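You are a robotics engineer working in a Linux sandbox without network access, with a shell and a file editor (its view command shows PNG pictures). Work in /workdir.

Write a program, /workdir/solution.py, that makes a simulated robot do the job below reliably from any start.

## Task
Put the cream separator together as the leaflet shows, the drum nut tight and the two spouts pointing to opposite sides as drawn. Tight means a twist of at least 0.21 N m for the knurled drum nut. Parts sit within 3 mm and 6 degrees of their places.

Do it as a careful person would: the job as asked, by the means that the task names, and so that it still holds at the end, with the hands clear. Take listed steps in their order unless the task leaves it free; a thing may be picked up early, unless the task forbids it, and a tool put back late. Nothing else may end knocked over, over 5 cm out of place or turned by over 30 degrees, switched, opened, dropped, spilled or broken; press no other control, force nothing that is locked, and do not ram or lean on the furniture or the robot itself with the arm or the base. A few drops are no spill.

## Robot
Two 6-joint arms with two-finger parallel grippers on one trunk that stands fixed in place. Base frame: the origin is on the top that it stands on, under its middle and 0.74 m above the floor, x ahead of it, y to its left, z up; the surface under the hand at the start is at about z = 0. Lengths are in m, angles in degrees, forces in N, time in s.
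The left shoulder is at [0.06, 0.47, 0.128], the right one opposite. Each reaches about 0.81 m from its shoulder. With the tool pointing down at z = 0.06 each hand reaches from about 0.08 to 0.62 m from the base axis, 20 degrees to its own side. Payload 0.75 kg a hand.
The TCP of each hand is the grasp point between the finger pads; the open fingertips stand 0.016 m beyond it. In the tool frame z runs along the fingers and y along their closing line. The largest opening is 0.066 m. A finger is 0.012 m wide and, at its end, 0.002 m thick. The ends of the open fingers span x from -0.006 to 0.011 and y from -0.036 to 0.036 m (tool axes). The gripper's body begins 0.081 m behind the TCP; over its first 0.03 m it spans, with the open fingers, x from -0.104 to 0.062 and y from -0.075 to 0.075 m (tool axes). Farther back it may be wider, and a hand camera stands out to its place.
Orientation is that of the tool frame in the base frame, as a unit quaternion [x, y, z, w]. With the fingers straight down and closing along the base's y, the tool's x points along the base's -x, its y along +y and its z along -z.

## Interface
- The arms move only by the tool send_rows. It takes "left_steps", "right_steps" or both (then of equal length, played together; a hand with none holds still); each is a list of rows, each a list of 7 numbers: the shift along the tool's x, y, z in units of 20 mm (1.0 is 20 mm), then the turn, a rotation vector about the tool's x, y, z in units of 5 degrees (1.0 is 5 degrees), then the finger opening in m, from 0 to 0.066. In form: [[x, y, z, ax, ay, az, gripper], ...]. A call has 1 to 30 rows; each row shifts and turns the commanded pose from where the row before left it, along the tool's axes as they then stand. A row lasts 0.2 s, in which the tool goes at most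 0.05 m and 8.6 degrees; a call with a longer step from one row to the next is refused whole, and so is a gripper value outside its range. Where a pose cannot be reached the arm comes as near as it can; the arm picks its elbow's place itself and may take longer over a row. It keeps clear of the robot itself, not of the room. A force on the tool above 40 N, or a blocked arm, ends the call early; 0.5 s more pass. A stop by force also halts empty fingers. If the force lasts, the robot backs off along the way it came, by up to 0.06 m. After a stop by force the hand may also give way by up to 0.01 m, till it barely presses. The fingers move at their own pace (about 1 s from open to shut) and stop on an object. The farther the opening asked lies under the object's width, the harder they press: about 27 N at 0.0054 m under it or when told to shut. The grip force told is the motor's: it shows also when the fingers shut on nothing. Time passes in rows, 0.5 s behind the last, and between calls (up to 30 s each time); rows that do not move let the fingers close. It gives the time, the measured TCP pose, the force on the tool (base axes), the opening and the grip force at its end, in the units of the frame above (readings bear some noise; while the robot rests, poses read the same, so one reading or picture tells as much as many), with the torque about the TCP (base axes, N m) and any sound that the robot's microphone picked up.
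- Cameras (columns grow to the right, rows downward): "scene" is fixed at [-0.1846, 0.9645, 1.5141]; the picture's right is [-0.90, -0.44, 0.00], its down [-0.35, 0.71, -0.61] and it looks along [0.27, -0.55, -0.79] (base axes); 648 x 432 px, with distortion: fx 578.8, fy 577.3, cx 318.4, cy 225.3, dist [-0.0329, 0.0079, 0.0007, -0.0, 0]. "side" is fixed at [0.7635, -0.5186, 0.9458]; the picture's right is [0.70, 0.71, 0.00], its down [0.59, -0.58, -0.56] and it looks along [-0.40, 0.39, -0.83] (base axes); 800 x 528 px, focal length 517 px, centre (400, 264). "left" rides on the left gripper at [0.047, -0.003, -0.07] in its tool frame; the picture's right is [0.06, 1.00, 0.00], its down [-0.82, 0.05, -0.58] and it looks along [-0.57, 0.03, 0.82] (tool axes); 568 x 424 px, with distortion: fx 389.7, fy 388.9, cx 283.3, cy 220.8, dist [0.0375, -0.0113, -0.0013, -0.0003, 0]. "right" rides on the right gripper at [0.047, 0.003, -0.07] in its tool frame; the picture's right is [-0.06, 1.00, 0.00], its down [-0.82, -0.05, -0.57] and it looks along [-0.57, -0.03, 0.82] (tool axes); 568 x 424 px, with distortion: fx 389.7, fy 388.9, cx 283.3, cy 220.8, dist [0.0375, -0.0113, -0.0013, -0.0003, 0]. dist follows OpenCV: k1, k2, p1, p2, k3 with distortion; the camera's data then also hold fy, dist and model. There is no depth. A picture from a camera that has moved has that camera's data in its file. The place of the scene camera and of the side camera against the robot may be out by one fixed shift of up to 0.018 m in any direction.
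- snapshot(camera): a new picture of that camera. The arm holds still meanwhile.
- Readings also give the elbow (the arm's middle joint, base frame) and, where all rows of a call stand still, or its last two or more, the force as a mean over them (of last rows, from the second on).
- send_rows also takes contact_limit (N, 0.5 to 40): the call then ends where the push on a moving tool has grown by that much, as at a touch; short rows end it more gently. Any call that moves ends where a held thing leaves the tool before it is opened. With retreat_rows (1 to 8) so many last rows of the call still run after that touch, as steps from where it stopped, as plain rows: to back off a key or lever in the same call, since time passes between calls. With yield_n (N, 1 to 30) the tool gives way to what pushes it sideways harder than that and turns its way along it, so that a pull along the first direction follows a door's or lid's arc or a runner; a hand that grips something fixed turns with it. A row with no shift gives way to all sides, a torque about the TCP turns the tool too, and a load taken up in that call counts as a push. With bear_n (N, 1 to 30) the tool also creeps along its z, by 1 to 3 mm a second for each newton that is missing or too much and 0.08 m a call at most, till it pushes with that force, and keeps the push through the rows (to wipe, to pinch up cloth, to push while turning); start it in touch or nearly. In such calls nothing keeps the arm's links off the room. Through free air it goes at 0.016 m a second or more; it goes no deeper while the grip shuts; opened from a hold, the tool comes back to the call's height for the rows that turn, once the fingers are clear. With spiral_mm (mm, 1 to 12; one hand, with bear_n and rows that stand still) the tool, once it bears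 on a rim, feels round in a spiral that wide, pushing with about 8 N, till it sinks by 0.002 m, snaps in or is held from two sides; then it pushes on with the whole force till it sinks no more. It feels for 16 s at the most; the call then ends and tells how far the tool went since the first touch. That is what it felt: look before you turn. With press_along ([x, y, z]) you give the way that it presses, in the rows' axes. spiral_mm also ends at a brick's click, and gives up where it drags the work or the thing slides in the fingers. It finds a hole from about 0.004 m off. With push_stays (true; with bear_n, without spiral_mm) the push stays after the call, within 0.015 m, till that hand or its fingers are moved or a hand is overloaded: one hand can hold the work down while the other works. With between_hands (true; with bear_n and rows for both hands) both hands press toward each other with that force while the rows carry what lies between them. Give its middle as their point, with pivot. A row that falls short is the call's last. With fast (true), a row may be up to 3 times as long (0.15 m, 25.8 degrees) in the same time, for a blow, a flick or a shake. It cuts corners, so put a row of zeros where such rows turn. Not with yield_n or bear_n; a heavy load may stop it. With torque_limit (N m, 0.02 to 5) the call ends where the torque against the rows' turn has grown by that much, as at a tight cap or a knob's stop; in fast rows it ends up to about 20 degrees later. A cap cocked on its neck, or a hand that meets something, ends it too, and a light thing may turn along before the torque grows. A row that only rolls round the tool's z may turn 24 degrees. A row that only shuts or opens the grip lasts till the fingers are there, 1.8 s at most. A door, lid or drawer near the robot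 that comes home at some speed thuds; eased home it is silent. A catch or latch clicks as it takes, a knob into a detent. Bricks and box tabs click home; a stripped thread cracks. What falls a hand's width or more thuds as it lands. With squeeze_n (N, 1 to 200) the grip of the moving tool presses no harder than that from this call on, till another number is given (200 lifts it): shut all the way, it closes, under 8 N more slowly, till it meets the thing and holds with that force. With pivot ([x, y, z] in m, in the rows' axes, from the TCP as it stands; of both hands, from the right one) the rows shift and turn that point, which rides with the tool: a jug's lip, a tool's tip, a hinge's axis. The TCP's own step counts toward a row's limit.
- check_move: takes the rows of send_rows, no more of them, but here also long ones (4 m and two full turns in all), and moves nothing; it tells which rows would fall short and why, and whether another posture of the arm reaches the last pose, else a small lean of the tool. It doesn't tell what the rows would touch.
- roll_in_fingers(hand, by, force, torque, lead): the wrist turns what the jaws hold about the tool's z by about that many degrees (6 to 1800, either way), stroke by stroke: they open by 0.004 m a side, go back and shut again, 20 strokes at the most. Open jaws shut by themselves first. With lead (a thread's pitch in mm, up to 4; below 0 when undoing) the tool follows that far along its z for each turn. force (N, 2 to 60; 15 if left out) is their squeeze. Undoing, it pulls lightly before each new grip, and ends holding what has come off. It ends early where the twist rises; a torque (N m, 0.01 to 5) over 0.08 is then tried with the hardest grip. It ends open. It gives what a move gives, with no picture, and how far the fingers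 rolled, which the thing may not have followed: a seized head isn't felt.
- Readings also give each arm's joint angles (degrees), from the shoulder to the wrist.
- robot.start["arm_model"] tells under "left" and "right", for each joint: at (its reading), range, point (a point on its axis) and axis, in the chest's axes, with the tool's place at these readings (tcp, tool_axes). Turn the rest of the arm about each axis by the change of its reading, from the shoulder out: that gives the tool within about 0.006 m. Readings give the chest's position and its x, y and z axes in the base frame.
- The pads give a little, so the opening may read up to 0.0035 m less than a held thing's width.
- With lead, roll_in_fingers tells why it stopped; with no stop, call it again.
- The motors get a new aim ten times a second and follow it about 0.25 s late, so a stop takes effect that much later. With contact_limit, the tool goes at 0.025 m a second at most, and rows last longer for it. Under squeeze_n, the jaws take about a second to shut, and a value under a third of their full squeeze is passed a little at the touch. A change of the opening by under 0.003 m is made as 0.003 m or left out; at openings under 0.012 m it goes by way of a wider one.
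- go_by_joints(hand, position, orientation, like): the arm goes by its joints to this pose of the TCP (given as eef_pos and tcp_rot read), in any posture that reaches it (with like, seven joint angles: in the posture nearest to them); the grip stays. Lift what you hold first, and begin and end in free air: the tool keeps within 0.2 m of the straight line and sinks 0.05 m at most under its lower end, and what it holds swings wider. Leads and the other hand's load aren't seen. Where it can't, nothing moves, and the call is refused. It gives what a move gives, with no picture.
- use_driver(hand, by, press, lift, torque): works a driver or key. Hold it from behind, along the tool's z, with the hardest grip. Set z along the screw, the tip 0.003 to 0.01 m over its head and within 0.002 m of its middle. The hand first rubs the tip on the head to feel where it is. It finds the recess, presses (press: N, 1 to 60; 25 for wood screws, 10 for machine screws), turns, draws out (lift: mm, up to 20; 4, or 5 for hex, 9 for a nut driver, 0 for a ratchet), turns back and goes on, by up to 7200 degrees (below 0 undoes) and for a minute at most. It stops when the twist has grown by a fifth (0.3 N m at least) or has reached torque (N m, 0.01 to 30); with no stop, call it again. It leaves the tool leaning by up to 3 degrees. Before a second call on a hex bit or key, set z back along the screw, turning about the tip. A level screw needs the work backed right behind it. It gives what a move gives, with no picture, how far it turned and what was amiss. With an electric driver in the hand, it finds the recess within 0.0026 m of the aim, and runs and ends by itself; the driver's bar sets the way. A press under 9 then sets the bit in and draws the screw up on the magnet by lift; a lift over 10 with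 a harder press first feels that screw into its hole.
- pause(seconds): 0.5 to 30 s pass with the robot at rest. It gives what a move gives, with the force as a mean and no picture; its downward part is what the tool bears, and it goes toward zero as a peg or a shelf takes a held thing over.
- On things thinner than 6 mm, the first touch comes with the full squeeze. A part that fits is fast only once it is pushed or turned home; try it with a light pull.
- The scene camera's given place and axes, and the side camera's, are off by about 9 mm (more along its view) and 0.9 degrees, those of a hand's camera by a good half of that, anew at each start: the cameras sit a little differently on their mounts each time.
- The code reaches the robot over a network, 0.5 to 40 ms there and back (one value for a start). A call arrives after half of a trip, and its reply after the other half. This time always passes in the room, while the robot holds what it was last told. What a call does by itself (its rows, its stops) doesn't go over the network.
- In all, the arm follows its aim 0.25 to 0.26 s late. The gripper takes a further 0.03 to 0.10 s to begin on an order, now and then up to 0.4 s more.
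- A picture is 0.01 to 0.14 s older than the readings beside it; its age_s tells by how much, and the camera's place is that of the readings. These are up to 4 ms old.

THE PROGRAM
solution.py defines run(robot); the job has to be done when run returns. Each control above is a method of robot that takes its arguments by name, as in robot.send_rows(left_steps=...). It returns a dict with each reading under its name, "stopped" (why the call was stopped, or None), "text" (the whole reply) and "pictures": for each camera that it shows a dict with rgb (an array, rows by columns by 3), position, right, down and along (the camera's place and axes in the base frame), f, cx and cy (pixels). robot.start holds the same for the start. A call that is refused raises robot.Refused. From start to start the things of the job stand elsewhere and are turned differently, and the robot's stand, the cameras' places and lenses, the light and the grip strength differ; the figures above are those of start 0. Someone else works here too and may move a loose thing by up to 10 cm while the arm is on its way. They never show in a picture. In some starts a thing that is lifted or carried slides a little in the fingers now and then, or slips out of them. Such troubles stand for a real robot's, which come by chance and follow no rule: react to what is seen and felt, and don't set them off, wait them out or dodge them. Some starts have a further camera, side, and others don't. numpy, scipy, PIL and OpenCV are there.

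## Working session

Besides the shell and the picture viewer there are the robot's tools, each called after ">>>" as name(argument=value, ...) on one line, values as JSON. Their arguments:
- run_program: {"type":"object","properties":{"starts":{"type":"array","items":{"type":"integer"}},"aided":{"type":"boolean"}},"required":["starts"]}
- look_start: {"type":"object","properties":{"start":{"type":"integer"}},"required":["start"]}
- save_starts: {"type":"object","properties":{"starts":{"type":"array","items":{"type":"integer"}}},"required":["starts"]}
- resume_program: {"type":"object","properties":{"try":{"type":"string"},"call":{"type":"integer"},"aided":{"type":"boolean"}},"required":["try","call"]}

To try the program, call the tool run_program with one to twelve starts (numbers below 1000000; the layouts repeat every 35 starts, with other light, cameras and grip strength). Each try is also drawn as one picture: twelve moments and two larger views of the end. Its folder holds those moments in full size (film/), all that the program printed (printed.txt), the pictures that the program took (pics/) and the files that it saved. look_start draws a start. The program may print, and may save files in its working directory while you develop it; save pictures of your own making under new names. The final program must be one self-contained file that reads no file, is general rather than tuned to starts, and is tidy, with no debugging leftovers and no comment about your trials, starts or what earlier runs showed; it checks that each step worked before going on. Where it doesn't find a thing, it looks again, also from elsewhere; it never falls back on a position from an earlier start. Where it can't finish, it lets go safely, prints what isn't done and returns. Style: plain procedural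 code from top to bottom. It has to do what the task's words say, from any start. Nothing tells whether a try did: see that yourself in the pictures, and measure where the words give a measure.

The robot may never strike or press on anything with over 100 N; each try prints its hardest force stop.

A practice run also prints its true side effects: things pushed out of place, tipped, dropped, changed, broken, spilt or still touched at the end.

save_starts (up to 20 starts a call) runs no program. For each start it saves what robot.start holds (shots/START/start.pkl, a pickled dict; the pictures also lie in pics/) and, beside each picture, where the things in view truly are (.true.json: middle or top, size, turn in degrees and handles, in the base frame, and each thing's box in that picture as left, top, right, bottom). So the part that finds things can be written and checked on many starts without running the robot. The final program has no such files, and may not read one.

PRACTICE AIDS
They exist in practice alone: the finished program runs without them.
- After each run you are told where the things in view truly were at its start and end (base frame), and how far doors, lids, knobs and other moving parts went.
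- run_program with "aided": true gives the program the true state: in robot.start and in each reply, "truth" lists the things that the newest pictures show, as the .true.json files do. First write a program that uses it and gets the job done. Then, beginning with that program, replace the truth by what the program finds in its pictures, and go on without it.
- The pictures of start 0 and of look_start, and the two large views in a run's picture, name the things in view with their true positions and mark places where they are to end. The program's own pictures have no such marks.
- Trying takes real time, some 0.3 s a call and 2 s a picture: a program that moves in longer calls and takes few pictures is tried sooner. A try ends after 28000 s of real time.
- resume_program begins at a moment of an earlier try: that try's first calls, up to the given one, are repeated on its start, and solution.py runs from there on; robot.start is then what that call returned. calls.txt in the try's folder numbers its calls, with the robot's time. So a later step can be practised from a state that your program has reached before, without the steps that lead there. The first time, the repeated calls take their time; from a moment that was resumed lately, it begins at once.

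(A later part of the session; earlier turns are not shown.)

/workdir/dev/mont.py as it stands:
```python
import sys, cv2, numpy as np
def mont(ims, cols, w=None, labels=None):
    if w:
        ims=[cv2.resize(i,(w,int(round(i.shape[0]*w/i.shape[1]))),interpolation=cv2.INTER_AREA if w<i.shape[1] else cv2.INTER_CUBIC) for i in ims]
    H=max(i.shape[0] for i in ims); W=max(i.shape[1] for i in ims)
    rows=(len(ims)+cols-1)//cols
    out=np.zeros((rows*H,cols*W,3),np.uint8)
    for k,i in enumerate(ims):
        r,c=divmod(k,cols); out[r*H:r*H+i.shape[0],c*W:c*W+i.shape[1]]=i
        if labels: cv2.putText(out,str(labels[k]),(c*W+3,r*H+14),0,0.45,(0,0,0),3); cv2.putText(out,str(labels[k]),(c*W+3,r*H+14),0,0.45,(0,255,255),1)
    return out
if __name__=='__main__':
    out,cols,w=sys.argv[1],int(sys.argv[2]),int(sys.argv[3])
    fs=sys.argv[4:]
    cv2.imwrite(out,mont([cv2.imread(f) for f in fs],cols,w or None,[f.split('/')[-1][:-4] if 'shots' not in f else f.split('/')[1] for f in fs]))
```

```bash
cd /workdir; for r in 71 63 43 44 45 46; do echo "== $r"; grep -E "FALLEN|MISHAP|PLAN|PUT DOWN|Trace|Error|SOUND|reply|SURVEY" runs/023_start$r/notes.txt | grep -v "FALLEN?" | sed -E 's/ cpu [0-9.]+//; s/SURVEY ([0-9]+) missing (\[[^]]*\]).*/SURVEY \1 \2/' | cut -c1-135; done
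```

```text
== 71
70 130 SURVEY 29 []
70 130 PLAN disc standing [264. 336.  21.] lean 0 ('left', '', 'tilt', 35, 'place', -57, 'cost', 5.3)
83 158 MISHAP DROPPED
83 158 FALLEN drop disc row 10 of 16 [428.  21. 173.]
83 158 MISHAP dropped
94 210   FALLEN disc [432.77  76.14  -0.53] lean [-0.06  0.03] axis [-0.  0.  1.] low -0.56
94 210 PLAN disc loose [433.  76.  -1.] lean 0 ('left', 'ASIDE', 'tilt', 0, 'place', 0, 'cost', 3.2)
110 238   PUT DOWN disc [264. 336.  21.]
110 238 PLAN disc loose [264. 336.  21.] lean 0 ('left', '', 'tilt', 35, 'place', -57, 'cost', 5.5)
122 258 FALLEN recovered disc gone [263. 336.  21.]
128 270   PUT DOWN disc [264. 336.  21.]
131 274 FALLEN stands True [264.31 335.69  20.83] lean [-0.17  0.11]
131 274 PLAN bottom standing [148. -36.   0.] lean 0 ('right', '', 'tilt', 14, 'place', 49, 'cost', 1.4)
138 284 MISHAP the bottom is not where it was
140 288 PLAN bottom standing [148. -36.   0.] lean 0 ('right', '', 'tilt', 14, 'place', 49, 'cost', 0.9)
142 290 MISHAP the bottom is not where it was
144 294 PLAN bottom standing [164. -94.   0.] lean 0 ('right', '', 'tilt', 14, 'place', 49, 'cost', 0.9)
152 307 MISHAP DROPPED
152 307 FALLEN drop bottom row 3 of 11 [307. -53.  80.]
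152 307 MISHAP dropped
165 355 MISHAP the bottom is not found
165 355 PLAN disc standing [264. 336.  21.] lean 0 ('left', '', 'tilt', 35, 'place', -57, 'cost', 5.4)
176 390   reply send_rows stopped in row 1 (left hand): the held thing left the tool; the commanded pose is now the measured one
176 390 MISHAP stopped in row 1 (left hand): the held thing left the tool
178 393 PLAN disc standing [264. 336.  21.] lean 0 ('left', '', 'tilt', 35, 'place', -57, 'cost', 4.9)
181 396 MISHAP the disc is not where it was
185 422   FALLEN disc [267.85 338.4   26.22] lean [-36.42 -20.93] axis [-0.64 -0.37  0.68] low 7.52
185 422 PLAN disc loose [268. 338.  26.] lean 47 ('left', '', 'tilt', 35, 'place', -57, 'cost', 3.5)
194 440 MISHAP DROPPED
194 440 FALLEN drop disc row 6 of 16 [382. 118. 137.]
194 440 MISHAP dropped
201 468 PLAN disc standing [274. 257.  21.] lean 0 ('left', '', 'tilt', 35, 'place', -57, 'cost', 4.9)
211 488 FALLEN recovered disc gone [274. 257.  21.]
217 500   PUT DOWN disc [264. 336.  21.]
220 504 FALLEN stands True [265.17 336.81  20.73] lean [0.06 0.23]
220 504 PLAN nut standing [ 324. -375.    0.] lean 0 ('right', '', 'tilt', 14, 'place', 49, 'cost', 2.6)
232 524 MISHAP DROPPED
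232 524 FALLEN drop nut row 5 of 12 [ 423. -186.  137.]
232 524 MISHAP dropped
241 545 PLAN nut standing [ 344. -296.    0.] lean 0 ('right', '', 'tilt', 14, 'place', 49, 'cost', 2.1)
250 558 FALLEN recovered nut gone [ 343. -296.    0.]
256 569   PUT DOWN nut [300.  60.   0.]
259 571 FALLEN stands True [298.95  61.4   -0.13] lean [-0.02  0.24]
259 571 PLAN disc standing [265. 337.  21.] lean 0 ('left', '', 'tilt', 35, 'place', -57, 'cost', 5.2)
271 597 MISHAP DROPPED
271 597 FALLEN drop disc row 7 of 18 [376. 171. 126.]
271 597 MISHAP dropped
282 647 PLAN disc standing [285. 178.  21.] lean 0 ('right', '', 'tilt', 35, 'place', 49, 'cost', 3.7)
294 684 FALLEN recovered disc gone [285. 178.  21.]
300 696   PUT DOWN disc [285. 178.  21.]
303 698 FALLEN stands True [283.44 178.36  20.61] lean [-0.08  0.1 ]
303 698 PLAN float standing [534. -89.   0.] lean 0 ('right', '', 'tilt', 21, 'place', 49, 'cost', 1.6)
312 714 MISHAP DROPPED
312 714 FALLEN drop float row 4 of 8 [429. -68. 189.]
312 714 MISHAP dropped
324 755 MISHAP the float is not found
== 63
42 83 SURVEY 16 []
42 83 PLAN tap standing [ 558. -130.    0.] lean 0 ('right', '', 'tilt', 28, 'place', 49, 'cost', 2.4)
53 100 MISHAP DROPPED
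53 100 FALLEN drop tap row 4 of 10 [473. -77. 177.]
53 100 MISHAP dropped
60 117   FALLEN tap [ 523.41 -103.42    6.19] lean [-28.37  49.55] axis [-0.5   0.86  0.08] low 0.25
60 117 PLAN tap loose [ 523. -103.    6.] lean 85 None
60 117 PLAN tap loose [ 523. -103.    6.] lean 85 None
60 117 PLAN tap loose [ 523. -103.    6.] lean 85 None
60 117 PLAN tap loose [ 523. -103.    6.] lean 85 None
60 117 PLAN tap loose [ 523. -103.    6.] lean 85 None
60 117 PLAN tap loose [ 523. -103.    6.] lean 85 None
60 117 MISHAP the tap is out of reach
60 117 PLAN disc standing [432. 359.  21.] lean 0 ('left', '', 'tilt', 35, 'place', -57, 'cost', 4.9)
71 145 MISHAP DROPPED
71 145 FALLEN drop disc row 6 of 15 [484. 131. 118.]
71 145 MISHAP dropped
80 184 PLAN disc standing [438. 278.  21.] lean 0 ('left', '', 'tilt', 35, 'place', -57, 'cost', 4.6)
89 199 FALLEN recovered disc gone [438. 278.  21.]
95 211   PUT DOWN disc [432. 359.  21.]
98 216 FALLEN stands True [431.66 358.91  21.11] lean [-0.26 -0.11]
98 216 PLAN distributor standing [550.  -5.   0.] lean 0 ('left', '', 'tilt', 42, 'place', -57, 'cost', 3.4)
107 230 MISHAP DROPPED
107 230 FALLEN drop distributor row 4 of 8 [431. -67. 168.]
107 230 MISHAP dropped
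118 271   FALLEN distributor [549.73 -13.72  25.47] lean [-38.83 -38.91] axis [-0.68 -0.68 -0.28] low 0.93
118 271 PLAN distributor loose [550. -14.  25.] lean 106 None
118 271 PLAN distributor loose [550. -14.  25.] lean 106 ('right', 'ASIDE', 'tilt', -91, 'place', 0, 'cost', 86.1)
132 303   PUT DOWN distributor [  90. -150.   25.]
132 303 PLAN distributor loose [  90. -150.   25.] lean 106 None
132 303 PLAN distributor loose [  90. -150.   25.] lean 106 ('right', 'ASIDE', 'tilt', -56, 'place', 0, 'cost', 13.7)
147 332   PUT DOWN distributor [  90. -150.   -0.]
147 332 PLAN distributor loose [  90. -150.   -0.] lean 0 ('right', '', 'tilt', 14, 'place', 49, 'cost', 0.9)
160 352 FALLEN recovered distributor gone [  88. -150.    1.]
166 363   PUT DOWN distributor [330.  60.   0.]
169 366 FALLEN stands True [331.6  63.6   0.4] lean [-0.07 -0.17]
169 366 PLAN disc standing [432. 359.  21.] lean 0 ('left', '', 'tilt', 35, 'place', -57, 'cost', 4.9)
181 391 MISHAP DROPPED
181 391 FALLEN drop disc row 9 of 15 [462.  21. 154.]
181 391 MISHAP dropped
194 447 PLAN disc standing [442. 198.  21.] lean 0 ('left', '', 'tilt', 35, 'place', -57, 'cost', 4.1)
205 465 FALLEN recovered disc gone [442. 198.  21.]
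211 477   PUT DOWN disc [442. 198.  21.]
214 482 FALLEN stands True [441.41 198.36  20.92] lean [-0.15  0.35]
214 482 PLAN seal standing [ 241. -129.   16.] lean 0 ('right', '', 'tilt', 7, 'place', 29, 'cost', 2.0)
225 501 MISHAP DROPPED
225 501 FALLEN drop seal row 4 of 8 [391. -68. 170.]
225 501 MISHAP dropped
240 554   FALLEN seal [253.59 -99.56   8.77] lean [11.25 12.67] axis [0.2  0.22 0.96] low -0.1
240 554 PLAN seal loose [ 254. -100.    9.] lean 17 ('right', '', 'tilt', 14, 'place', 59, 'cost', 3.3)
250 570 FALLEN recovered seal gone [254. -99.   9.]
256 584   PUT DOWN seal [120. -90.   0.]
259 587 FALLEN stands True [119.22 -89.52  -0.19] lean [-0.03  0.21]
263 610 PLAN disc standing [442. 199.  21.] lean 0 ('left', '', 'tilt', 35, 'place', -57, 'cost', 4.5)
277 636 MISHAP DROPPED
277 636 FALLEN drop disc row 3 of 14 [486. 162.  84.]
277 636 MISHAP dropped
284 666   FALLEN disc [476.14 195.23  19.66] lean [27.54 -3.77] axis [ 0.48 -0.07  0.87] low 7.29
284 666 PLAN disc loose [476. 195.  20.] lean 29 ('left', '', 'tilt', 35, 'place', -57, 'cost', 3.0)
295 684 FALLEN recovered disc gone [476. 196.  20.]
301 695   PUT DOWN disc [442. 199.  21.]
304 698 FALLEN stands True [443.17 197.76  20.83] lean [-0.21  0.23]
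== 43
36 75 SURVEY 13 []
36 75 PLAN disc standing [368. 202.  21.] lean 0 ('left', '', 'tilt', 35, 'place', -57, 'cost', 5.3)
48 99 MISHAP DROPPED
48 99 FALLEN drop disc row 6 of 17 [454. 141. 115.]
48 99 MISHAP dropped
59 158   FALLEN disc [452.39 196.94  22.06] lean [20.75 25.24] axis [0.36 0.44 0.82] low 7.52
59 158 PLAN disc loose [452. 197.  22.] lean 35 ('left', '', 'tilt', 35, 'place', -57, 'cost', 14.0)
69 176 MISHAP a place is out of reach
== 44
42 87 SURVEY 16 []
42 87 PLAN float standing [ 545. -116.    0.] lean 0 ('right', '', 'tilt', 14, 'place', 49, 'cost', 1.2)
54 107 MISHAP DROPPED
54 107 FALLEN drop float row 4 of 9 [449. -72. 162.]
54 107 MISHAP dropped
63 136 PLAN float standing [524. -92.   0.] lean 0 ('right', '', 'tilt', 21, 'place', 49, 'cost', 1.8)
72 151 FALLEN recovered float gone [524. -92.   0.]
78 163   PUT DOWN float [240.  60.   0.]
81 166 FALLEN stands True [240.68  62.89   0.05] lean [-0.12 -0.33]
81 166 PLAN disc standing [330. 283.  21.] lean 0 ('left', '', 'tilt', 35, 'place', -57, 'cost', 5.3)
94 191 MISHAP DROPPED
94 191 FALLEN drop disc row 2 of 15 [351. 243.  73.]
94 191 MISHAP dropped
101 224   FALLEN disc [295.89 229.24  20.08] lean [23.87  6.27] axis [ 0.42  0.11 -0.9 ] low 0.58
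101 224 PLAN disc loose [296. 229.  20.] lean 154 None
101 224 PLAN disc loose [296. 229.  20.] lean 154 None
101 224 PLAN disc standing [350. 205.  21.] lean 0 ('left', '', 'tilt', 35, 'place', -57, 'cost', 5.8)
112 247 FALLEN recovered disc gone [350. 205.  21.]
118 259   PUT DOWN disc [330. 283.  21.]
121 265 FALLEN stands True [330.51 283.23  20.62] lean [-0.35 -0.18]
121 265 PLAN bottom standing [ 205. -142.    0.] lean 0 ('right', '', 'tilt', 14, 'place', 49, 'cost', 1.5)
132 285 MISHAP DROPPED
132 285 FALLEN drop bottom row 6 of 11 [ 376. -104.  122.]
132 285 MISHAP dropped
147 335 MISHAP the bottom is not found
147 335 PLAN disc loose [296. 229.  20.] lean 154 None
147 335 PLAN disc loose [296. 229.  20.] lean 154 None
147 335 PLAN disc standing [330. 282.  21.] lean 0 ('left', '', 'tilt', 35, 'place', -57, 'cost', 5.8)
158 371 MISHAP DROPPED
158 371 FALLEN drop disc row 4 of 18 [366. 212.  70.]
158 371 MISHAP dropped
171 436 PLAN disc loose [296. 229.  20.] lean 154 None
171 436 PLAN disc loose [296. 229.  20.] lean 154 None
171 436 PLAN disc standing [370. 127.  21.] lean 0 ('right', '', 'tilt', 35, 'place', 49, 'cost', 3.5)
185 477 FALLEN recovered disc gone [370. 127.  21.]
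191 488   PUT DOWN disc [370. 127.  21.]
194 491 FALLEN stands True [369.77 127.56  20.93] lean [-0.01 -0.18]
194 491 PLAN skim spout standing [ 328. -212.    0.] lean 0 ('right', '', 'tilt', 14, 'place', 109, 'cost', 2.2)
202 508 MISHAP DROPPED
202 508 FALLEN drop skim spout row 12 of 27 [ 375. -179.  106.]
202 508 MISHAP dropped
209 526   FALLEN skim spout [ 365.28 -203.57   50.11] lean [-10.45 -56.33] axis [-0.18 -0.98  0.  ] low -0.89
211 530 PLAN skim spout loose [ 365. -204.   50.] lean 90 ('right', '', 'tilt', 42, 'place', -11, 'cost', 7.8)
213 536 MISHAP the skim spout has been turned
213 536 PLAN skim spout loose [ 366. -203.   50.] lean 90 ('right', '', 'tilt', 42, 'place', 9, 'cost', 7.2)
215 538 MISHAP the skim spout has been turned
215 538 PLAN skim spout loose [ 366. -203.   50.] lean 90 ('right', '', 'tilt', 42, 'place', -11, 'cost', 7.4)
217 540 MISHAP the skim spout has been turned
229 609 PLAN disc loose [296. 229.  20.] lean 154 None
229 609 PLAN disc loose [296. 229.  20.] lean 154 None
229 609 PLAN disc standing [370. 128.  21.] lean 0 ('right', '', 'tilt', 35, 'place', 49, 'cost', 3.0)
237 626 MISHAP DROPPED
237 626 FALLEN drop disc row 3 of 9 [411.  16. 146.]
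237 626 MISHAP dropped
244 651   FALLEN disc [403.12  45.58  -1.06] lean [-0.28 -0.2 ] axis [-0. -0.  1.] low -1.21
248 673   FALLEN disc [ 593.93 -156.44   17.17] lean [-52.23   0.11] axis [-0.91  0.   -0.41] low -6.77
248 673 PLAN disc loose [296. 229.  20.] lean 154 None
248 673 PLAN disc loose [296. 229.  20.] lean 154 None
248 673 PLAN disc loose [403.  46.  -1.] lean 0 ('left', 'ASIDE', 'tilt', 0, 'place', 0, 'cost', 2.8)
264 702   PUT DOWN disc [350. 205.  21.]
264 702 PLAN disc loose [296. 229.  20.] lean 154 None
264 702 PLAN disc loose [296. 229.  20.] lean 154 None
264 702 PLAN disc loose [350. 205.  21.] lean 0 ('left', '', 'tilt', 35, 'place', -57, 'cost', 5.6)
280 730 MISHAP the disc is not seen in the hand
284 733 MISHAP a place is out of reach
== 45
40 80 SURVEY 15 []
40 80 PLAN disc standing [336. 326.  21.] lean 0 ('left', '', 'tilt', 35, 'place', -57, 'cost', 5.3)
51 103 MISHAP DROPPED
51 103 FALLEN drop disc row 9 of 15 [437.  15. 162.]
51 103 MISHAP dropped
58 132   FALLEN disc [323.15  32.67  14.86] lean [-0.13 -0.27] axis [-0. -0. -1.] low -0.21
58 132 PLAN disc loose [323.  33.  15.] lean 180 None
58 132 PLAN disc loose [323.  33.  15.] lean 180 None
58 132 PLAN disc standing [336. 245.  21.] lean 0 ('left', '', 'tilt', 35, 'place', -57, 'cost', 5.1)
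68 152 FALLEN recovered disc gone [336. 245.  21.]
74 163   PUT DOWN disc [336. 325.  21.]
77 168 FALLEN stands True [336.03 326.02  20.76] lean [-0.35 -0.2 ]
77 168 PLAN seal standing [210. -75.  16.] lean 0 ('right', '', 'tilt', 7, 'place', 69, 'cost', 2.0)
89 188 MISHAP DROPPED
89 188 FALLEN drop seal row 4 of 9 [361. -53. 150.]
89 188 MISHAP dropped
96 206   FALLEN seal [290.94 -45.9    0.11] lean [0.09 0.04] axis [0. 0. 1.] low 0.06
96 206 PLAN seal loose [291. -46.   0.] lean 0 ('right', '', 'tilt', 0, 'place', 99, 'cost', 2.6)
105 221 FALLEN recovered seal gone [291. -46.   0.]
111 232   PUT DOWN seal [180.  60.   0.]
114 234 FALLEN stands True [180.04  60.07   0.11] lean [-0.1   0.14]
114 234 PLAN disc loose [323.  33.  15.] lean 180 None
114 234 PLAN disc loose [323.  33.  15.] lean 180 None
114 234 PLAN disc standing [336. 327.  21.] lean 0 ('left', '', 'tilt', 35, 'place', -57, 'cost', 5.3)
125 258 MISHAP DROPPED
125 258 FALLEN drop disc row 8 of 17 [444. 126. 127.]
125 258 MISHAP dropped
140 336 PLAN disc loose [323.  33.  15.] lean 180 None
140 336 PLAN disc loose [323.  33.  15.] lean 180 None
140 336 PLAN disc standing [336. 165.  21.] lean 0 ('right', '', 'tilt', 35, 'place', 49, 'cost', 4.3)
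153 362 FALLEN recovered disc gone [336. 165.  21.]
159 372   PUT DOWN disc [336. 165.  21.]
162 375 FALLEN stands True [336.88 165.45  20.81] lean [0.01 0.28]
162 375 PLAN tap standing [ 481. -435.    0.] lean 0 ('right', '', 'tilt', 28, 'place', 49, 'cost', 2.3)
170 390 MISHAP DROPPED
170 390 FALLEN drop tap row 6 of 15 [ 513. -221.  156.]
170 390 MISHAP dropped
177 410   FALLEN tap [ 524.38 -271.57    5.79] lean [ 6.05 56.81] axis [0.11 0.99 0.08] low -0.71
177 410 PLAN tap loose [ 524. -272.    6.] lean 86 None
177 410 PLAN tap loose [ 524. -272.    6.] lean 86 ('right', 'ASIDE', 'tilt', -63, 'place', 0, 'cost', 10.0)
186 430 MISHAP a part cannot be put right
187 431 MISHAP a part cannot be put right
188 433 MISHAP a part cannot be put right
== 46
70 119 SURVEY 30 ['hood']
70 119 PLAN distributor standing [198. 313.   0.] lean 0 ('left', '', 'tilt', 35, 'place', -54, 'cost', 3.5)
82 143 MISHAP DROPPED
82 143 FALLEN drop distributor row 6 of 17 [341. 143. 173.]
82 143 MISHAP dropped
89 173   FALLEN distributor [401.77 240.32  32.53] lean [-51.04 -20.95] axis [-0.89 -0.37 -0.27] low 7.97
89 173 PLAN distributor loose [402. 240.  33.] lean 106 None
89 173 PLAN distributor loose [402. 240.  33.] lean 106 None
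89 173 PLAN distributor loose [402. 240.  33.] lean 106 None
89 173 PLAN distributor loose [402. 240.  33.] lean 106 None
89 173 PLAN distributor loose [402. 240.  33.] lean 106 None
89 173 PLAN distributor loose [402. 240.  33.] lean 106 None
89 173 MISHAP the distributor is out of reach
89 173 PLAN disc standing [362. 343.  21.] lean 0 ('left', '', 'tilt', 28, 'place', -54, 'cost', 3.0)
98 193 MISHAP DROPPED
98 193 FALLEN drop disc row 8 of 13 [443.  41. 171.]
98 193 MISHAP dropped
105 225   FALLEN disc [458.97 104.18  -0.03] lean [0.66 0.25] axis [0.01 0.   1.  ] low -0.35
105 225 PLAN disc loose [459. 104.  -0.] lean 1 ('left', 'ASIDE', 'tilt', 0, 'place', 0, 'cost', 2.1)
123 256   PUT DOWN disc [362. 343.  21.]
123 256 PLAN disc loose [362. 343.  21.] lean 0 ('left', '', 'tilt', 28, 'place', -54, 'cost', 3.8)
138 279 FALLEN recovered disc gone [361. 344.  21.]
144 291   PUT DOWN disc [362. 343.  21.]
147 294 FALLEN stands True [361.42 342.21  21.  ] lean [-0.35 -0.06]
147 294 PLAN nut standing [178. -72.   0.] lean 0 ('right', '', 'tilt', 28, 'place', 51, 'cost', 6.2)
161 320 MISHAP DROPPED
161 320 FALLEN drop nut row 3 of 10 [302. -18. 101.]
161 320 MISHAP dropped
168 328 PLAN nut standing [215. -90.   0.] lean 0 ('right', '', 'tilt', 35, 'place', 51, 'cost', 6.0)
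178 346 FALLEN recovered nut gone [216. -90.   0.]
184 357   PUT DOWN nut [270. -30.   0.]
187 361 FALLEN stands True [270.67 -29.95  -0.35] lean [ 0.34 -0.26]
187 361 PLAN disc standing [361. 342.  21.] lean 0 ('left', '', 'tilt', 28, 'place', -54, 'cost', 3.5)
199 386 MISHAP DROPPED
199 386 FALLEN drop disc row 2 of 13 [427. 245.  95.]
199 386 MISHAP dropped
206 414   FALLEN disc [383.2  318.79  19.52] lean [ 17.94 -21.09] axis [ 0.31 -0.37  0.88] low 7.2
206 414 PLAN disc loose [383. 319.  20.] lean 29 ('left', '', 'tilt', 49, 'place', -74, 'cost', 20.5)
217 434 FALLEN recovered disc gone [382. 319.  21.]
225 448   PUT DOWN disc [362. 342.  21.]
228 453 FALLEN stands True [362.18 342.13  20.87] lean [-0.18 -0.19]
228 453 PLAN cream spout standing [ 453. -153.    0.] lean 0 ('right', '', 'tilt', 28, 'place', 41, 'cost', 2.2)
241 475 MISHAP DROPPED
241 475 FALLEN drop cream spout row 4 of 10 [454. -85. 132.]
241 475 MISHAP dropped
250 489 PLAN cream spout standing [ 491. -149.    0.] lean 0 ('right', '', 'tilt', 28, 'place', 41, 'cost', 1.8)
261 507 MISHAP the cream spout is not in the fingers
269 518 MISHAP the channel of the cream spout is not seen
275 526 MISHAP the channel of the cream spout is not seen
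275 526 PLAN disc standing [362. 342.  21.] lean 0 None
275 526 PLAN disc standing [365. 262.  21.] lean 0 None
275 526 PLAN disc standing [367. 182.  21.] lean 0 None
275 526 PLAN disc standing [442. 345.  21.] lean 0 None
275 526 PLAN disc standing [445. 265.  21.] lean 0 None
275 526 PLAN disc standing [448. 185.  21.] lean 0 None
275 526 PLAN disc standing [522. 348.  21.] lean 0 None
275 526 PLAN disc standing [525. 268.  21.] lean 0 None
275 526 PLAN disc standing [362. 342.  21.] lean 0 None
275 526 PLAN disc standing [362. 342.  21.] lean 0 None
275 526 PLAN disc standing [362. 342.  21.] lean 0 None
275 526 PLAN disc standing [362. 342.  21.] lean 0 ('left', 'ASIDE', 'tilt', 0, 'place', 0, 'cost', 1.0)
290 557   PUT DOWN disc [362. 342.  21.]
290 557 PLAN disc loose [362. 342.  21.] lean 0 None
290 557 PLAN disc loose [362. 342.  21.] lean 0 ('left', 'ASIDE', 'tilt', -7, 'place', 0, 'cost', 1.4)
305 580   PUT DOWN disc [362. 342.  21.]
305 580 PLAN disc loose [362. 342.  21.] lean 0 None
305 580 PLAN disc loose [362. 342.  21.] lean 0 ('left', 'ASIDE', 'tilt', -7, 'place', 0, 'cost', 1.4)
322 608   PUT DOWN disc [362. 342.  21.]
322 608 PLAN disc loose [362. 342.  21.] lean 0 None
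322 608 PLAN disc loose [362. 342.  21.] lean 0 ('left', 'ASIDE', 'tilt', -7, 'place', 0, 'cost', 1.4)
338 632   PUT DOWN disc [362. 342.  21.]
338 632 MISHAP the disc cannot be taken the right way
340 634 PLAN disc loose [362. 342.  21.] lean 0 None
340 634 PLAN disc loose [362. 342.  21.] lean 0 ('left', 'ASIDE', 'tilt', -7, 'place', 0, 'cost', 1.4)
355 659   PUT DOWN disc [362. 342.  21.]
355 659 PLAN disc loose [362. 342.  21.] lean 0 None
355 659 PLAN disc loose [362. 342.  21.] lean 0 ('left', 'ASIDE', 'tilt', -7, 'place', 0, 'cost', 1.4)
371 686   PUT DOWN disc [362. 342.  21.]
371 686 PLAN disc loose [362. 342.  21.] lean 0 None
371 686 PLAN disc loose [362. 342.  21.] lean 0 ('left', 'ASIDE', 'tilt', -7, 'place', 0, 'cost', 1.4)
386 711   PUT DOWN disc [362. 342.  21.]
386 711 PLAN disc loose [362. 342.  21.] lean 0 None
386 711 PLAN disc loose [362. 342.  21.] lean 0 ('left', 'ASIDE', 'tilt', -7, 'place', 0, 'cost', 1.4)
401 734   PUT DOWN disc [362. 342.  21.]
401 734 MISHAP the disc cannot be taken the right way
403 737 PLAN disc loose [362. 342.  21.] lean 0 None
403 737 PLAN disc loose [362. 342.  21.] lean 0 ('left', 'ASIDE', 'tilt', -7, 'place', 0, 'cost', 1.4)
417 758   PUT DOWN disc [362. 342.  21.]
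417 758 PLAN disc loose [362. 342.  21.] lean 0 None
417 758 PLAN disc loose [362. 342.  21.] lean 0 ('left', 'ASIDE', 'tilt', -7, 'place', 0, 'cost', 1.4)
434 781   PUT DOWN disc [362. 342.  21.]
434 781 PLAN disc loose [362. 342.  21.] lean 0 None
434 781 PLAN disc loose [362. 342.  21.] lean 0 ('left', 'ASIDE', 'tilt', -7, 'place', 0, 'cost', 1.4)
448 802   PUT DOWN disc [362. 342.  21.]
448 802 PLAN disc loose [362. 342.  21.] lean 0 None
448 802 PLAN disc loose [362. 342.  21.] lean 0 ('left', 'ASIDE', 'tilt', -7, 'place', 0, 'cost', 1.4)
462 823   PUT DOWN disc [362. 342.  21.]
462 823 MISHAP the disc cannot be taken the right way
464 826 PLAN disc loose [362. 342.  21.] lean 0 None
464 826 PLAN disc loose [362. 342.  21.] lean 0 ('left', 'ASIDE', 'tilt', -7, 'place', 0, 'cost', 1.4)
478 846   PUT DOWN disc [362. 342.  21.]
478 846 PLAN disc loose [362. 342.  21.] lean 0 None
478 846 PLAN disc loose [362. 342.  21.] lean 0 ('left', 'ASIDE', 'tilt', -7, 'place', 0, 'cost', 1.4)
496 873   PUT DOWN disc [362. 342.  21.]
496 873 PLAN disc loose [362. 342.  21.] lean 0 None
496 873 PLAN disc loose [362. 342.  21.] lean 0 ('left', 'ASIDE', 'tilt', -7, 'place', 0, 'cost', 1.4)
513 900   PUT DOWN disc [362. 342.  21.]
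513 900 PLAN disc loose [362. 342.  21.] lean 0 None
513 900 PLAN disc loose [362. 342.  21.] lean 0 ('left', 'ASIDE', 'tilt', -7, 'place', 0, 'cost', 1.4)
529 925   PUT DOWN disc [362. 342.  21.]
529 925 MISHAP the disc cannot be taken the right way
```

```bash
cd /workdir; for r in 47 48 49 50 51 52; do echo "== $r"; grep -E "FALLEN|MISHAP|PLAN|PUT DOWN|Trace|Error|SOUND|reply|SURVEY" runs/023_start$r/notes.txt | grep -v -E "FALLEN\?|MISHAP DROPPED|MISHAP dropped|FALLEN stands True|PLAN [a-z ]* standing.*tilt" | sed -E 's/ cpu [0-9.]+//; s/SURVEY ([0-9]+) missing (\[[^]]*\]).*/SURVEY \1 \2/; s/^([0-9]+) [0-9]+ +/\1 /; s/ lean \[[^]]*\]//' | uniq | cut -c1-110; done
```

```text
== 47
44 SURVEY 17 []
56 FALLEN drop disc row 2 of 16 [321. 274. 109.]
63 FALLEN disc [269.75 349.83  22.2 ] axis [ 0.43 -0.41  0.81] low 7.13
63 PLAN disc loose [270. 350.  22.] lean 36 ('left', '', 'tilt', 42, 'place', -66, 'cost', 4.4)
72 FALLEN recovered disc gone [269. 350.  23.]
78 PUT DOWN disc [253. 364.  21.]
91 FALLEN drop top disc row 6 of 12 [369.  -9. 149.]
98 FALLEN top disc [471.57  -8.8   23.75] axis [-0.89  0.   -0.46] low 0.36
98 PLAN top disc loose [472.  -9.  24.] lean 118 None
98 PLAN top disc loose [472.  -9.  24.] lean 118 ('left', 'ASIDE', 'tilt', -77, 'place', 0, 'cost', 33.5)
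113 PUT DOWN top disc [420. 211.  44.]
113 PLAN top disc loose [420. 211.  44.] lean 118 None
113 PLAN top disc loose [420. 211.  44.] lean 118 ('left', 'ASIDE', 'tilt', -49, 'place', 0, 'cost', 14.4)
116 MISHAP the top disc is not where it was
120 FALLEN top disc [451.98 226.75  33.27] axis [-0.19 -0.01 -0.98] low 7.98
120 PLAN top disc loose [452. 227.  33.] lean 169 None
120 MISHAP the top disc is out of reach
130 FALLEN drop disc row 6 of 16 [367. 142. 165.]
157 FALLEN recovered disc gone [257. 284.  21.]
163 PUT DOWN disc [253. 363.  21.]
179 FALLEN drop hood row 5 of 9 [321. -47. 179.]
193 FALLEN hood [692.26 204.59  45.09] axis [-0.88  0.06 -0.46] low 0.45
193 PLAN hood loose [692. 205.  45.] lean 118 None
193 PLAN hood loose [692. 205.  45.] lean 118 ('left', 'ASIDE', 'tilt', -77, 'place', 0, 'cost', 30.5)
207 PUT DOWN hood [120. 120.  45.]
207 PLAN hood loose [120. 120.  45.] lean 118 None
207 PLAN hood loose [120. 120.  45.] lean 118 ('left', 'ASIDE', 'tilt', 84, 'place', 0, 'cost', 29.3)
211 MISHAP the hood is not where it was
223 MISHAP the hood is not found
234 FALLEN drop bottom row 5 of 15 [ 388. -159.   81.]
245 FALLEN bottom [ 427.28 -139.62   36.2 ] axis [ 0.57  0.76 -0.32] low -0.84
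245 PLAN bottom loose [ 427. -140.   36.] lean 109 None
245 PLAN bottom loose [ 427. -140.   36.] lean 109 ('left', 'ASIDE', 'tilt', -84, 'place', 0, 'cost', 60.1)
254 MISHAP a part cannot be put right
255 MISHAP a part cannot be put right
256 MISHAP a part cannot be put right
== 48
36 SURVEY 13 []
47 FALLEN drop bottom row 2 of 12 [ 181. -110.   49.]
62 reply send_rows stopped in row 7 (right hand): the held thing left the tool; the commanded pose is now the 
62 MISHAP stopped in row 7 (right hand): the held thing left the tool
78 FALLEN recovered bottom gone [234. -72.   0.]
84 PUT DOWN bottom [270.   0.   0.]
99 FALLEN drop disc row 5 of 15 [416.  92.  95.]
106 FALLEN disc [403.33 132.66   7.46] axis [-0.04 -0.31  0.95] low -0.49
106 PLAN disc loose [403. 133.   7.] lean 18 ('left', '', 'tilt', 35, 'place', -57, 'cost', 41.2)
120 FALLEN recovered disc gone [403. 134.   8.]
126 PUT DOWN disc [364. 174.  21.]
143 FALLEN drop float row 3 of 8 [445. -74. 162.]
158 MISHAP the float is not found
170 FALLEN drop disc row 7 of 16 [414.  54. 109.]
177 FALLEN disc [405.6  104.44  -0.33] axis [-0. -0.  1.] low -0.44
177 PLAN disc loose [406. 104.  -0.] lean 0 ('left', 'ASIDE', 'tilt', 0, 'place', 0, 'cost', 2.0)
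194 PUT DOWN disc [364. 174.  21.]
194 PLAN disc loose [364. 174.  21.] lean 0 ('left', '', 'tilt', 35, 'place', -57, 'cost', 5.2)
205 FALLEN recovered disc gone [364. 175.  21.]
211 PUT DOWN disc [364. 174.  21.]
225 FALLEN drop bowl row 8 of 16 [ 493. -237.  161.]
232 FALLEN bowl [ 477.22 -338.75    0.62] axis [-0. -0.  1.] low 0.4
232 PLAN bowl loose [ 477. -339.    1.] lean 0 ('right', '', 'tilt', 21, 'place', 19, 'cost', 1.2)
239 MISHAP there is no clear way
240 MISHAP there is no clear way
246 FALLEN recovered bowl gone [ 478. -338.    0.]
255 PUT DOWN bowl [ 120. -120.    0.]
269 FALLEN drop disc row 6 of 16 [412.  76.  99.]
276 FALLEN disc [407.15 104.36  -0.39] axis [-0.   -0.01  1.  ] low -0.6
276 PLAN disc loose [407. 104.  -0.] lean 0 ('left', 'ASIDE', 'tilt', 0, 'place', 0, 'cost', 2.1)
292 PUT DOWN disc [364. 174.  21.]
292 PLAN disc loose [364. 174.  21.] lean 0 ('left', '', 'tilt', 35, 'place', -57, 'cost', 5.2)
302 FALLEN recovered disc gone [364. 174.  21.]
308 PUT DOWN cream spout [ 377. -247.    0.]
== 49
42 SURVEY 16 []
53 FALLEN drop disc row 2 of 15 [401. 256.  88.]
70 FALLEN recovered disc gone [338. 259.  21.]
76 PUT DOWN disc [337. 339.  21.]
90 FALLEN drop tap row 3 of 10 [ 493. -114.  145.]
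97 FALLEN tap [ 564.42 -178.8     2.48] axis [0.42 0.9  0.1 ] low -3.0
97 PLAN tap loose [ 564. -179.    2.] lean 84 None
97 PLAN tap loose [ 564. -179.    2.] lean 84 ('right', 'ASIDE', 'tilt', 91, 'place', 0, 'cost', 68.8)
116 PUT DOWN tap [180.  90.   0.]
116 PLAN tap loose [180.  90.   0.] lean 0 ('right', '', 'tilt', 35, 'place', 49, 'cost', 2.5)
127 FALLEN recovered tap gone [180.  92.   0.]
133 PUT DOWN disc [359. 281.  21.]
136 FALLEN stands False [358.45 280.86  20.7 ]
138 MISHAP the disc cannot be looked at
158 MISHAP the disc is not in the fingers
164 FALLEN disc [368.12 320.69   8.63] axis [-0.   -0.01  1.  ] low 8.46
164 PLAN disc loose [368. 321.   9.] lean 0 ('left', 'ASIDE', 'tilt', 0, 'place', 0, 'cost', 7.1)
174 MISHAP a part cannot be put right
175 MISHAP a part cannot be put right
176 MISHAP a part cannot be put right
== 50
44 SURVEY 17 []
54 FALLEN drop nut row 5 of 11 [ 371. -106.  202.]
61 FALLEN nut [ 430.47 -304.79   33.26] axis [ 0.79 -0.14  0.6 ] low 20.47
61 PLAN nut loose [ 430. -305.   33.] lean 53 ('right', '', 'tilt', 49, 'place', 49, 'cost', 12.0)
63 MISHAP the nut is not where it was
67 FALLEN nut [ 457.83 -313.52    8.42] axis [ 0.75 -0.15  0.64] low -3.85
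67 PLAN nut loose [ 458. -314.    8.] lean 50 None
67 PLAN nut loose [ 458. -314.    8.] lean 50 ('right', '', 'tilt', 42, 'place', 49, 'cost', 3.4)
74 MISHAP a part cannot be put right
75 MISHAP a part cannot be put right
== 51
49 SURVEY 20 []
61 FALLEN drop disc row 5 of 15 [405.  98.  96.]
68 FALLEN disc [227.81 -33.54   8.85] axis [-0.39  0.77 -0.5 ] low -14.07
68 PLAN disc loose [228. -34.   9.] lean 120 None
68 PLAN disc loose [228. -34.   9.] lean 120 ('left', 'ASIDE', 'tilt', -91, 'place', 0, 'cost', 51.8)
70 MISHAP the disc is not where it was
90 FALLEN recovered disc gone [369. 262.  21.]
96 PUT DOWN disc [351. 184.  21.]
99 FALLEN stands False [351.44 183.58  20.7 ]
112 FALLEN drop cream spout row 6 of 10 [423. -91. 172.]
121 FALLEN cream spout [ 539.16 -328.43    4.93] axis [-0.06 -0.07  1.  ] low 0.41
123 PLAN cream spout loose [ 539. -328.    5.] lean 5 ('right', '', 'tilt', 7, 'place', 109, 'cost', 1.2)
130 MISHAP there is no clear way
131 MISHAP there is no clear way
132 MISHAP there is no clear way
== 52
56 SURVEY 23 []
67 FALLEN drop hood row 6 of 11 [409.  96. 194.]
78 FALLEN hood [421.4  188.8   62.25] axis [-0.  0. -1.] low 0.2
78 PLAN hood loose [421. 189.  62.] lean 180 None
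78 MISHAP the hood is out of reach
86 FALLEN drop disc row 5 of 12 [406. 131. 149.]
113 FALLEN recovered disc gone [308. 393.  21.]
119 PUT DOWN disc [302. 313.  21.]
127 MISHAP the float is not where it was
131 MISHAP there is no clear way
135 MISHAP there is no clear way
139 MISHAP there is no clear way
148 FALLEN disc [221.17 216.74  -0.01] axis [ 0.01 -0.    1.  ] low -0.23
148 PLAN disc loose [221. 217.  -0.] lean 0 ('left', 'ASIDE', 'tilt', 0, 'place', 0, 'cost', 1.9)
164 PUT DOWN disc [308. 393.  21.]
164 PLAN disc loose [308. 393.  21.] lean 0 ('left', '', 'tilt', 14, 'place', -52, 'cost', 2.2)
175 FALLEN drop disc row 3 of 14 [400. 276. 117.]
195 FALLEN recovered disc gone [301. 312.  21.]
201 PUT DOWN disc [301. 312.  21.]
213 FALLEN drop distributor row 7 of 17 [495. 240. 119.]
224 FALLEN distributor [514.6  310.73   5.11] axis [ 0.18 -0.01  0.98] low 0.51
224 PLAN distributor loose [515. 311.   5.] lean 11 ('left', '', 'tilt', 28, 'place', -52, 'cost', 1.4)
233 FALLEN recovered distributor gone [513. 311.   5.]
239 PUT DOWN disc [760. -10.  21.]
239 MISHAP the disc cannot be looked at
241 PLAN distributor loose [300. 150.  -0.] lean 0 ('left', '', 'tilt', 21, 'place', -52, 'cost', 1.4)
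251 FALLEN recovered distributor gone [302. 149.   1.]
257 PUT DOWN distributor [300. 150.   0.]
268 FALLEN drop disc row 4 of 12 [398. 158. 139.]
275 FALLEN disc [377.2  215.17  -0.32] axis [-0. -0.  1.] low -0.42
275 PLAN disc loose [377. 215.  -0.] lean 0 ('left', 'ASIDE', 'tilt', 7, 'place', 0, 'cost', 2.4)
290 PUT DOWN disc [308. 393.  21.]
290 PLAN disc loose [308. 393.  21.] lean 0 ('left', '', 'tilt', 14, 'place', -52, 'cost', 2.2)
301 FALLEN recovered disc gone [308. 393.  21.]
307 PUT DOWN disc [301. 312.  21.]
```

```bash
cd /workdir; grep -h "FALLEN?" runs/023_start71/notes.txt | sed -n 3,7p | cut -c1-120; grep -h "FALLEN? [bf]" runs/023_start{71,44,48}/notes.txt | cut -c1-120; ls runs/023_start71/ov | tr '\n' ' ' | grep -o "01[56][0-9]\|03[12][0-9]" | tr '\n' ' '; echo; ls runs/023_start44/ov | grep -E "01[34]" | tr '\n' ' '; ls runs/023_start48/ov | grep -E "01[45]" | tr '\n' ' '
```

```text
157 314   FALLEN? bottom 157 1 [ 369. -240.  128.] [ 0.53 -0.01 -0.85] q0.66 cpu 8.69
161 329   FALLEN? bottom 161 0 cpu 8.93
163 340   FALLEN? bottom 163 0 cpu 11.03
165 355   FALLEN? bottom 165 0 cpu 11.14
183 401   FALLEN? disc 183 9 [267. 339.  28.] [-0.64 -0.37  0.67] q0.85 cpu 18.14
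157 314   FALLEN? bottom 157 1 [ 369. -240.  128.] [ 0.53 -0.01 -0.85] q0.66 cpu 8.69
161 329   FALLEN? bottom 161 0 cpu 8.93
163 340   FALLEN? bottom 163 0 cpu 11.03
165 355   FALLEN? bottom 165 0 cpu 11.14
317 720   FALLEN? float 317 0 cpu 13.82
319 737   FALLEN? float 319 0 cpu 6.93
322 750   FALLEN? float 322 0 cpu 1.73
324 755   FALLEN? float 324 0 cpu 4.85
59 113   FALLEN? float 59 5 [ 490. -230.   17.] [0.97 0.11 0.23] q0.66 cpu 16.8
137 292   FALLEN? bottom 137 3 [541. -93.  56.] [ 0.78 -0.    0.62] q0.64 cpu 9.58
141 308   FALLEN? bottom 141 0 cpu 8.69
143 319   FALLEN? bottom 143 1 [573. -74.  23.] [ 0.87 -0.    0.49] q0.62 cpu 8.4
147 335   FALLEN? bottom 147 0 cpu 10.23
52 102   FALLEN? bottom 52 0 cpu 13.57
67 139   FALLEN? bottom 67 0 cpu 12.68
148 298   FALLEN? float 148 0 cpu 8.14
150 309   FALLEN? float 150 0 cpu 4.12
152 315   FALLEN? float 152 3 [541. -83.   4.] [-0.02 -0.02  1.  ] q0.60 cpu 9.21
156 332   FALLEN? float 156 2 [ 433. -273.   31.] [0.84 0.35 0.41] q0.62 cpu 2.22
230 478   FALLEN? bowl 230 11 [ 477. -339.    0.] [-0.01 -0.    1.  ] q0.94 cpu 8.99
0157 0159 0161 0163 0165 0168 0317 0319 0322 0324 
0013.jpg 0137.jpg 0139.jpg 0141.jpg 0143.jpg 0145.jpg 0147.jpg 0148.jpg 0150.jpg 0152.jpg 0154.jpg 0156.jpg 0158.jpg 
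```

```bash
cd /workdir; python dev/mont.py dev/v/a.png 4 460 runs/023_start71/vw/0{157,161,163,165}.png runs/023_start44/vw/0{137,141,143,147}.png runs/023_start71/vw/0{317,319,322,324}.png runs/023_start48/vw/0{148,150,152,156}.png
```

```text
(no output)
```

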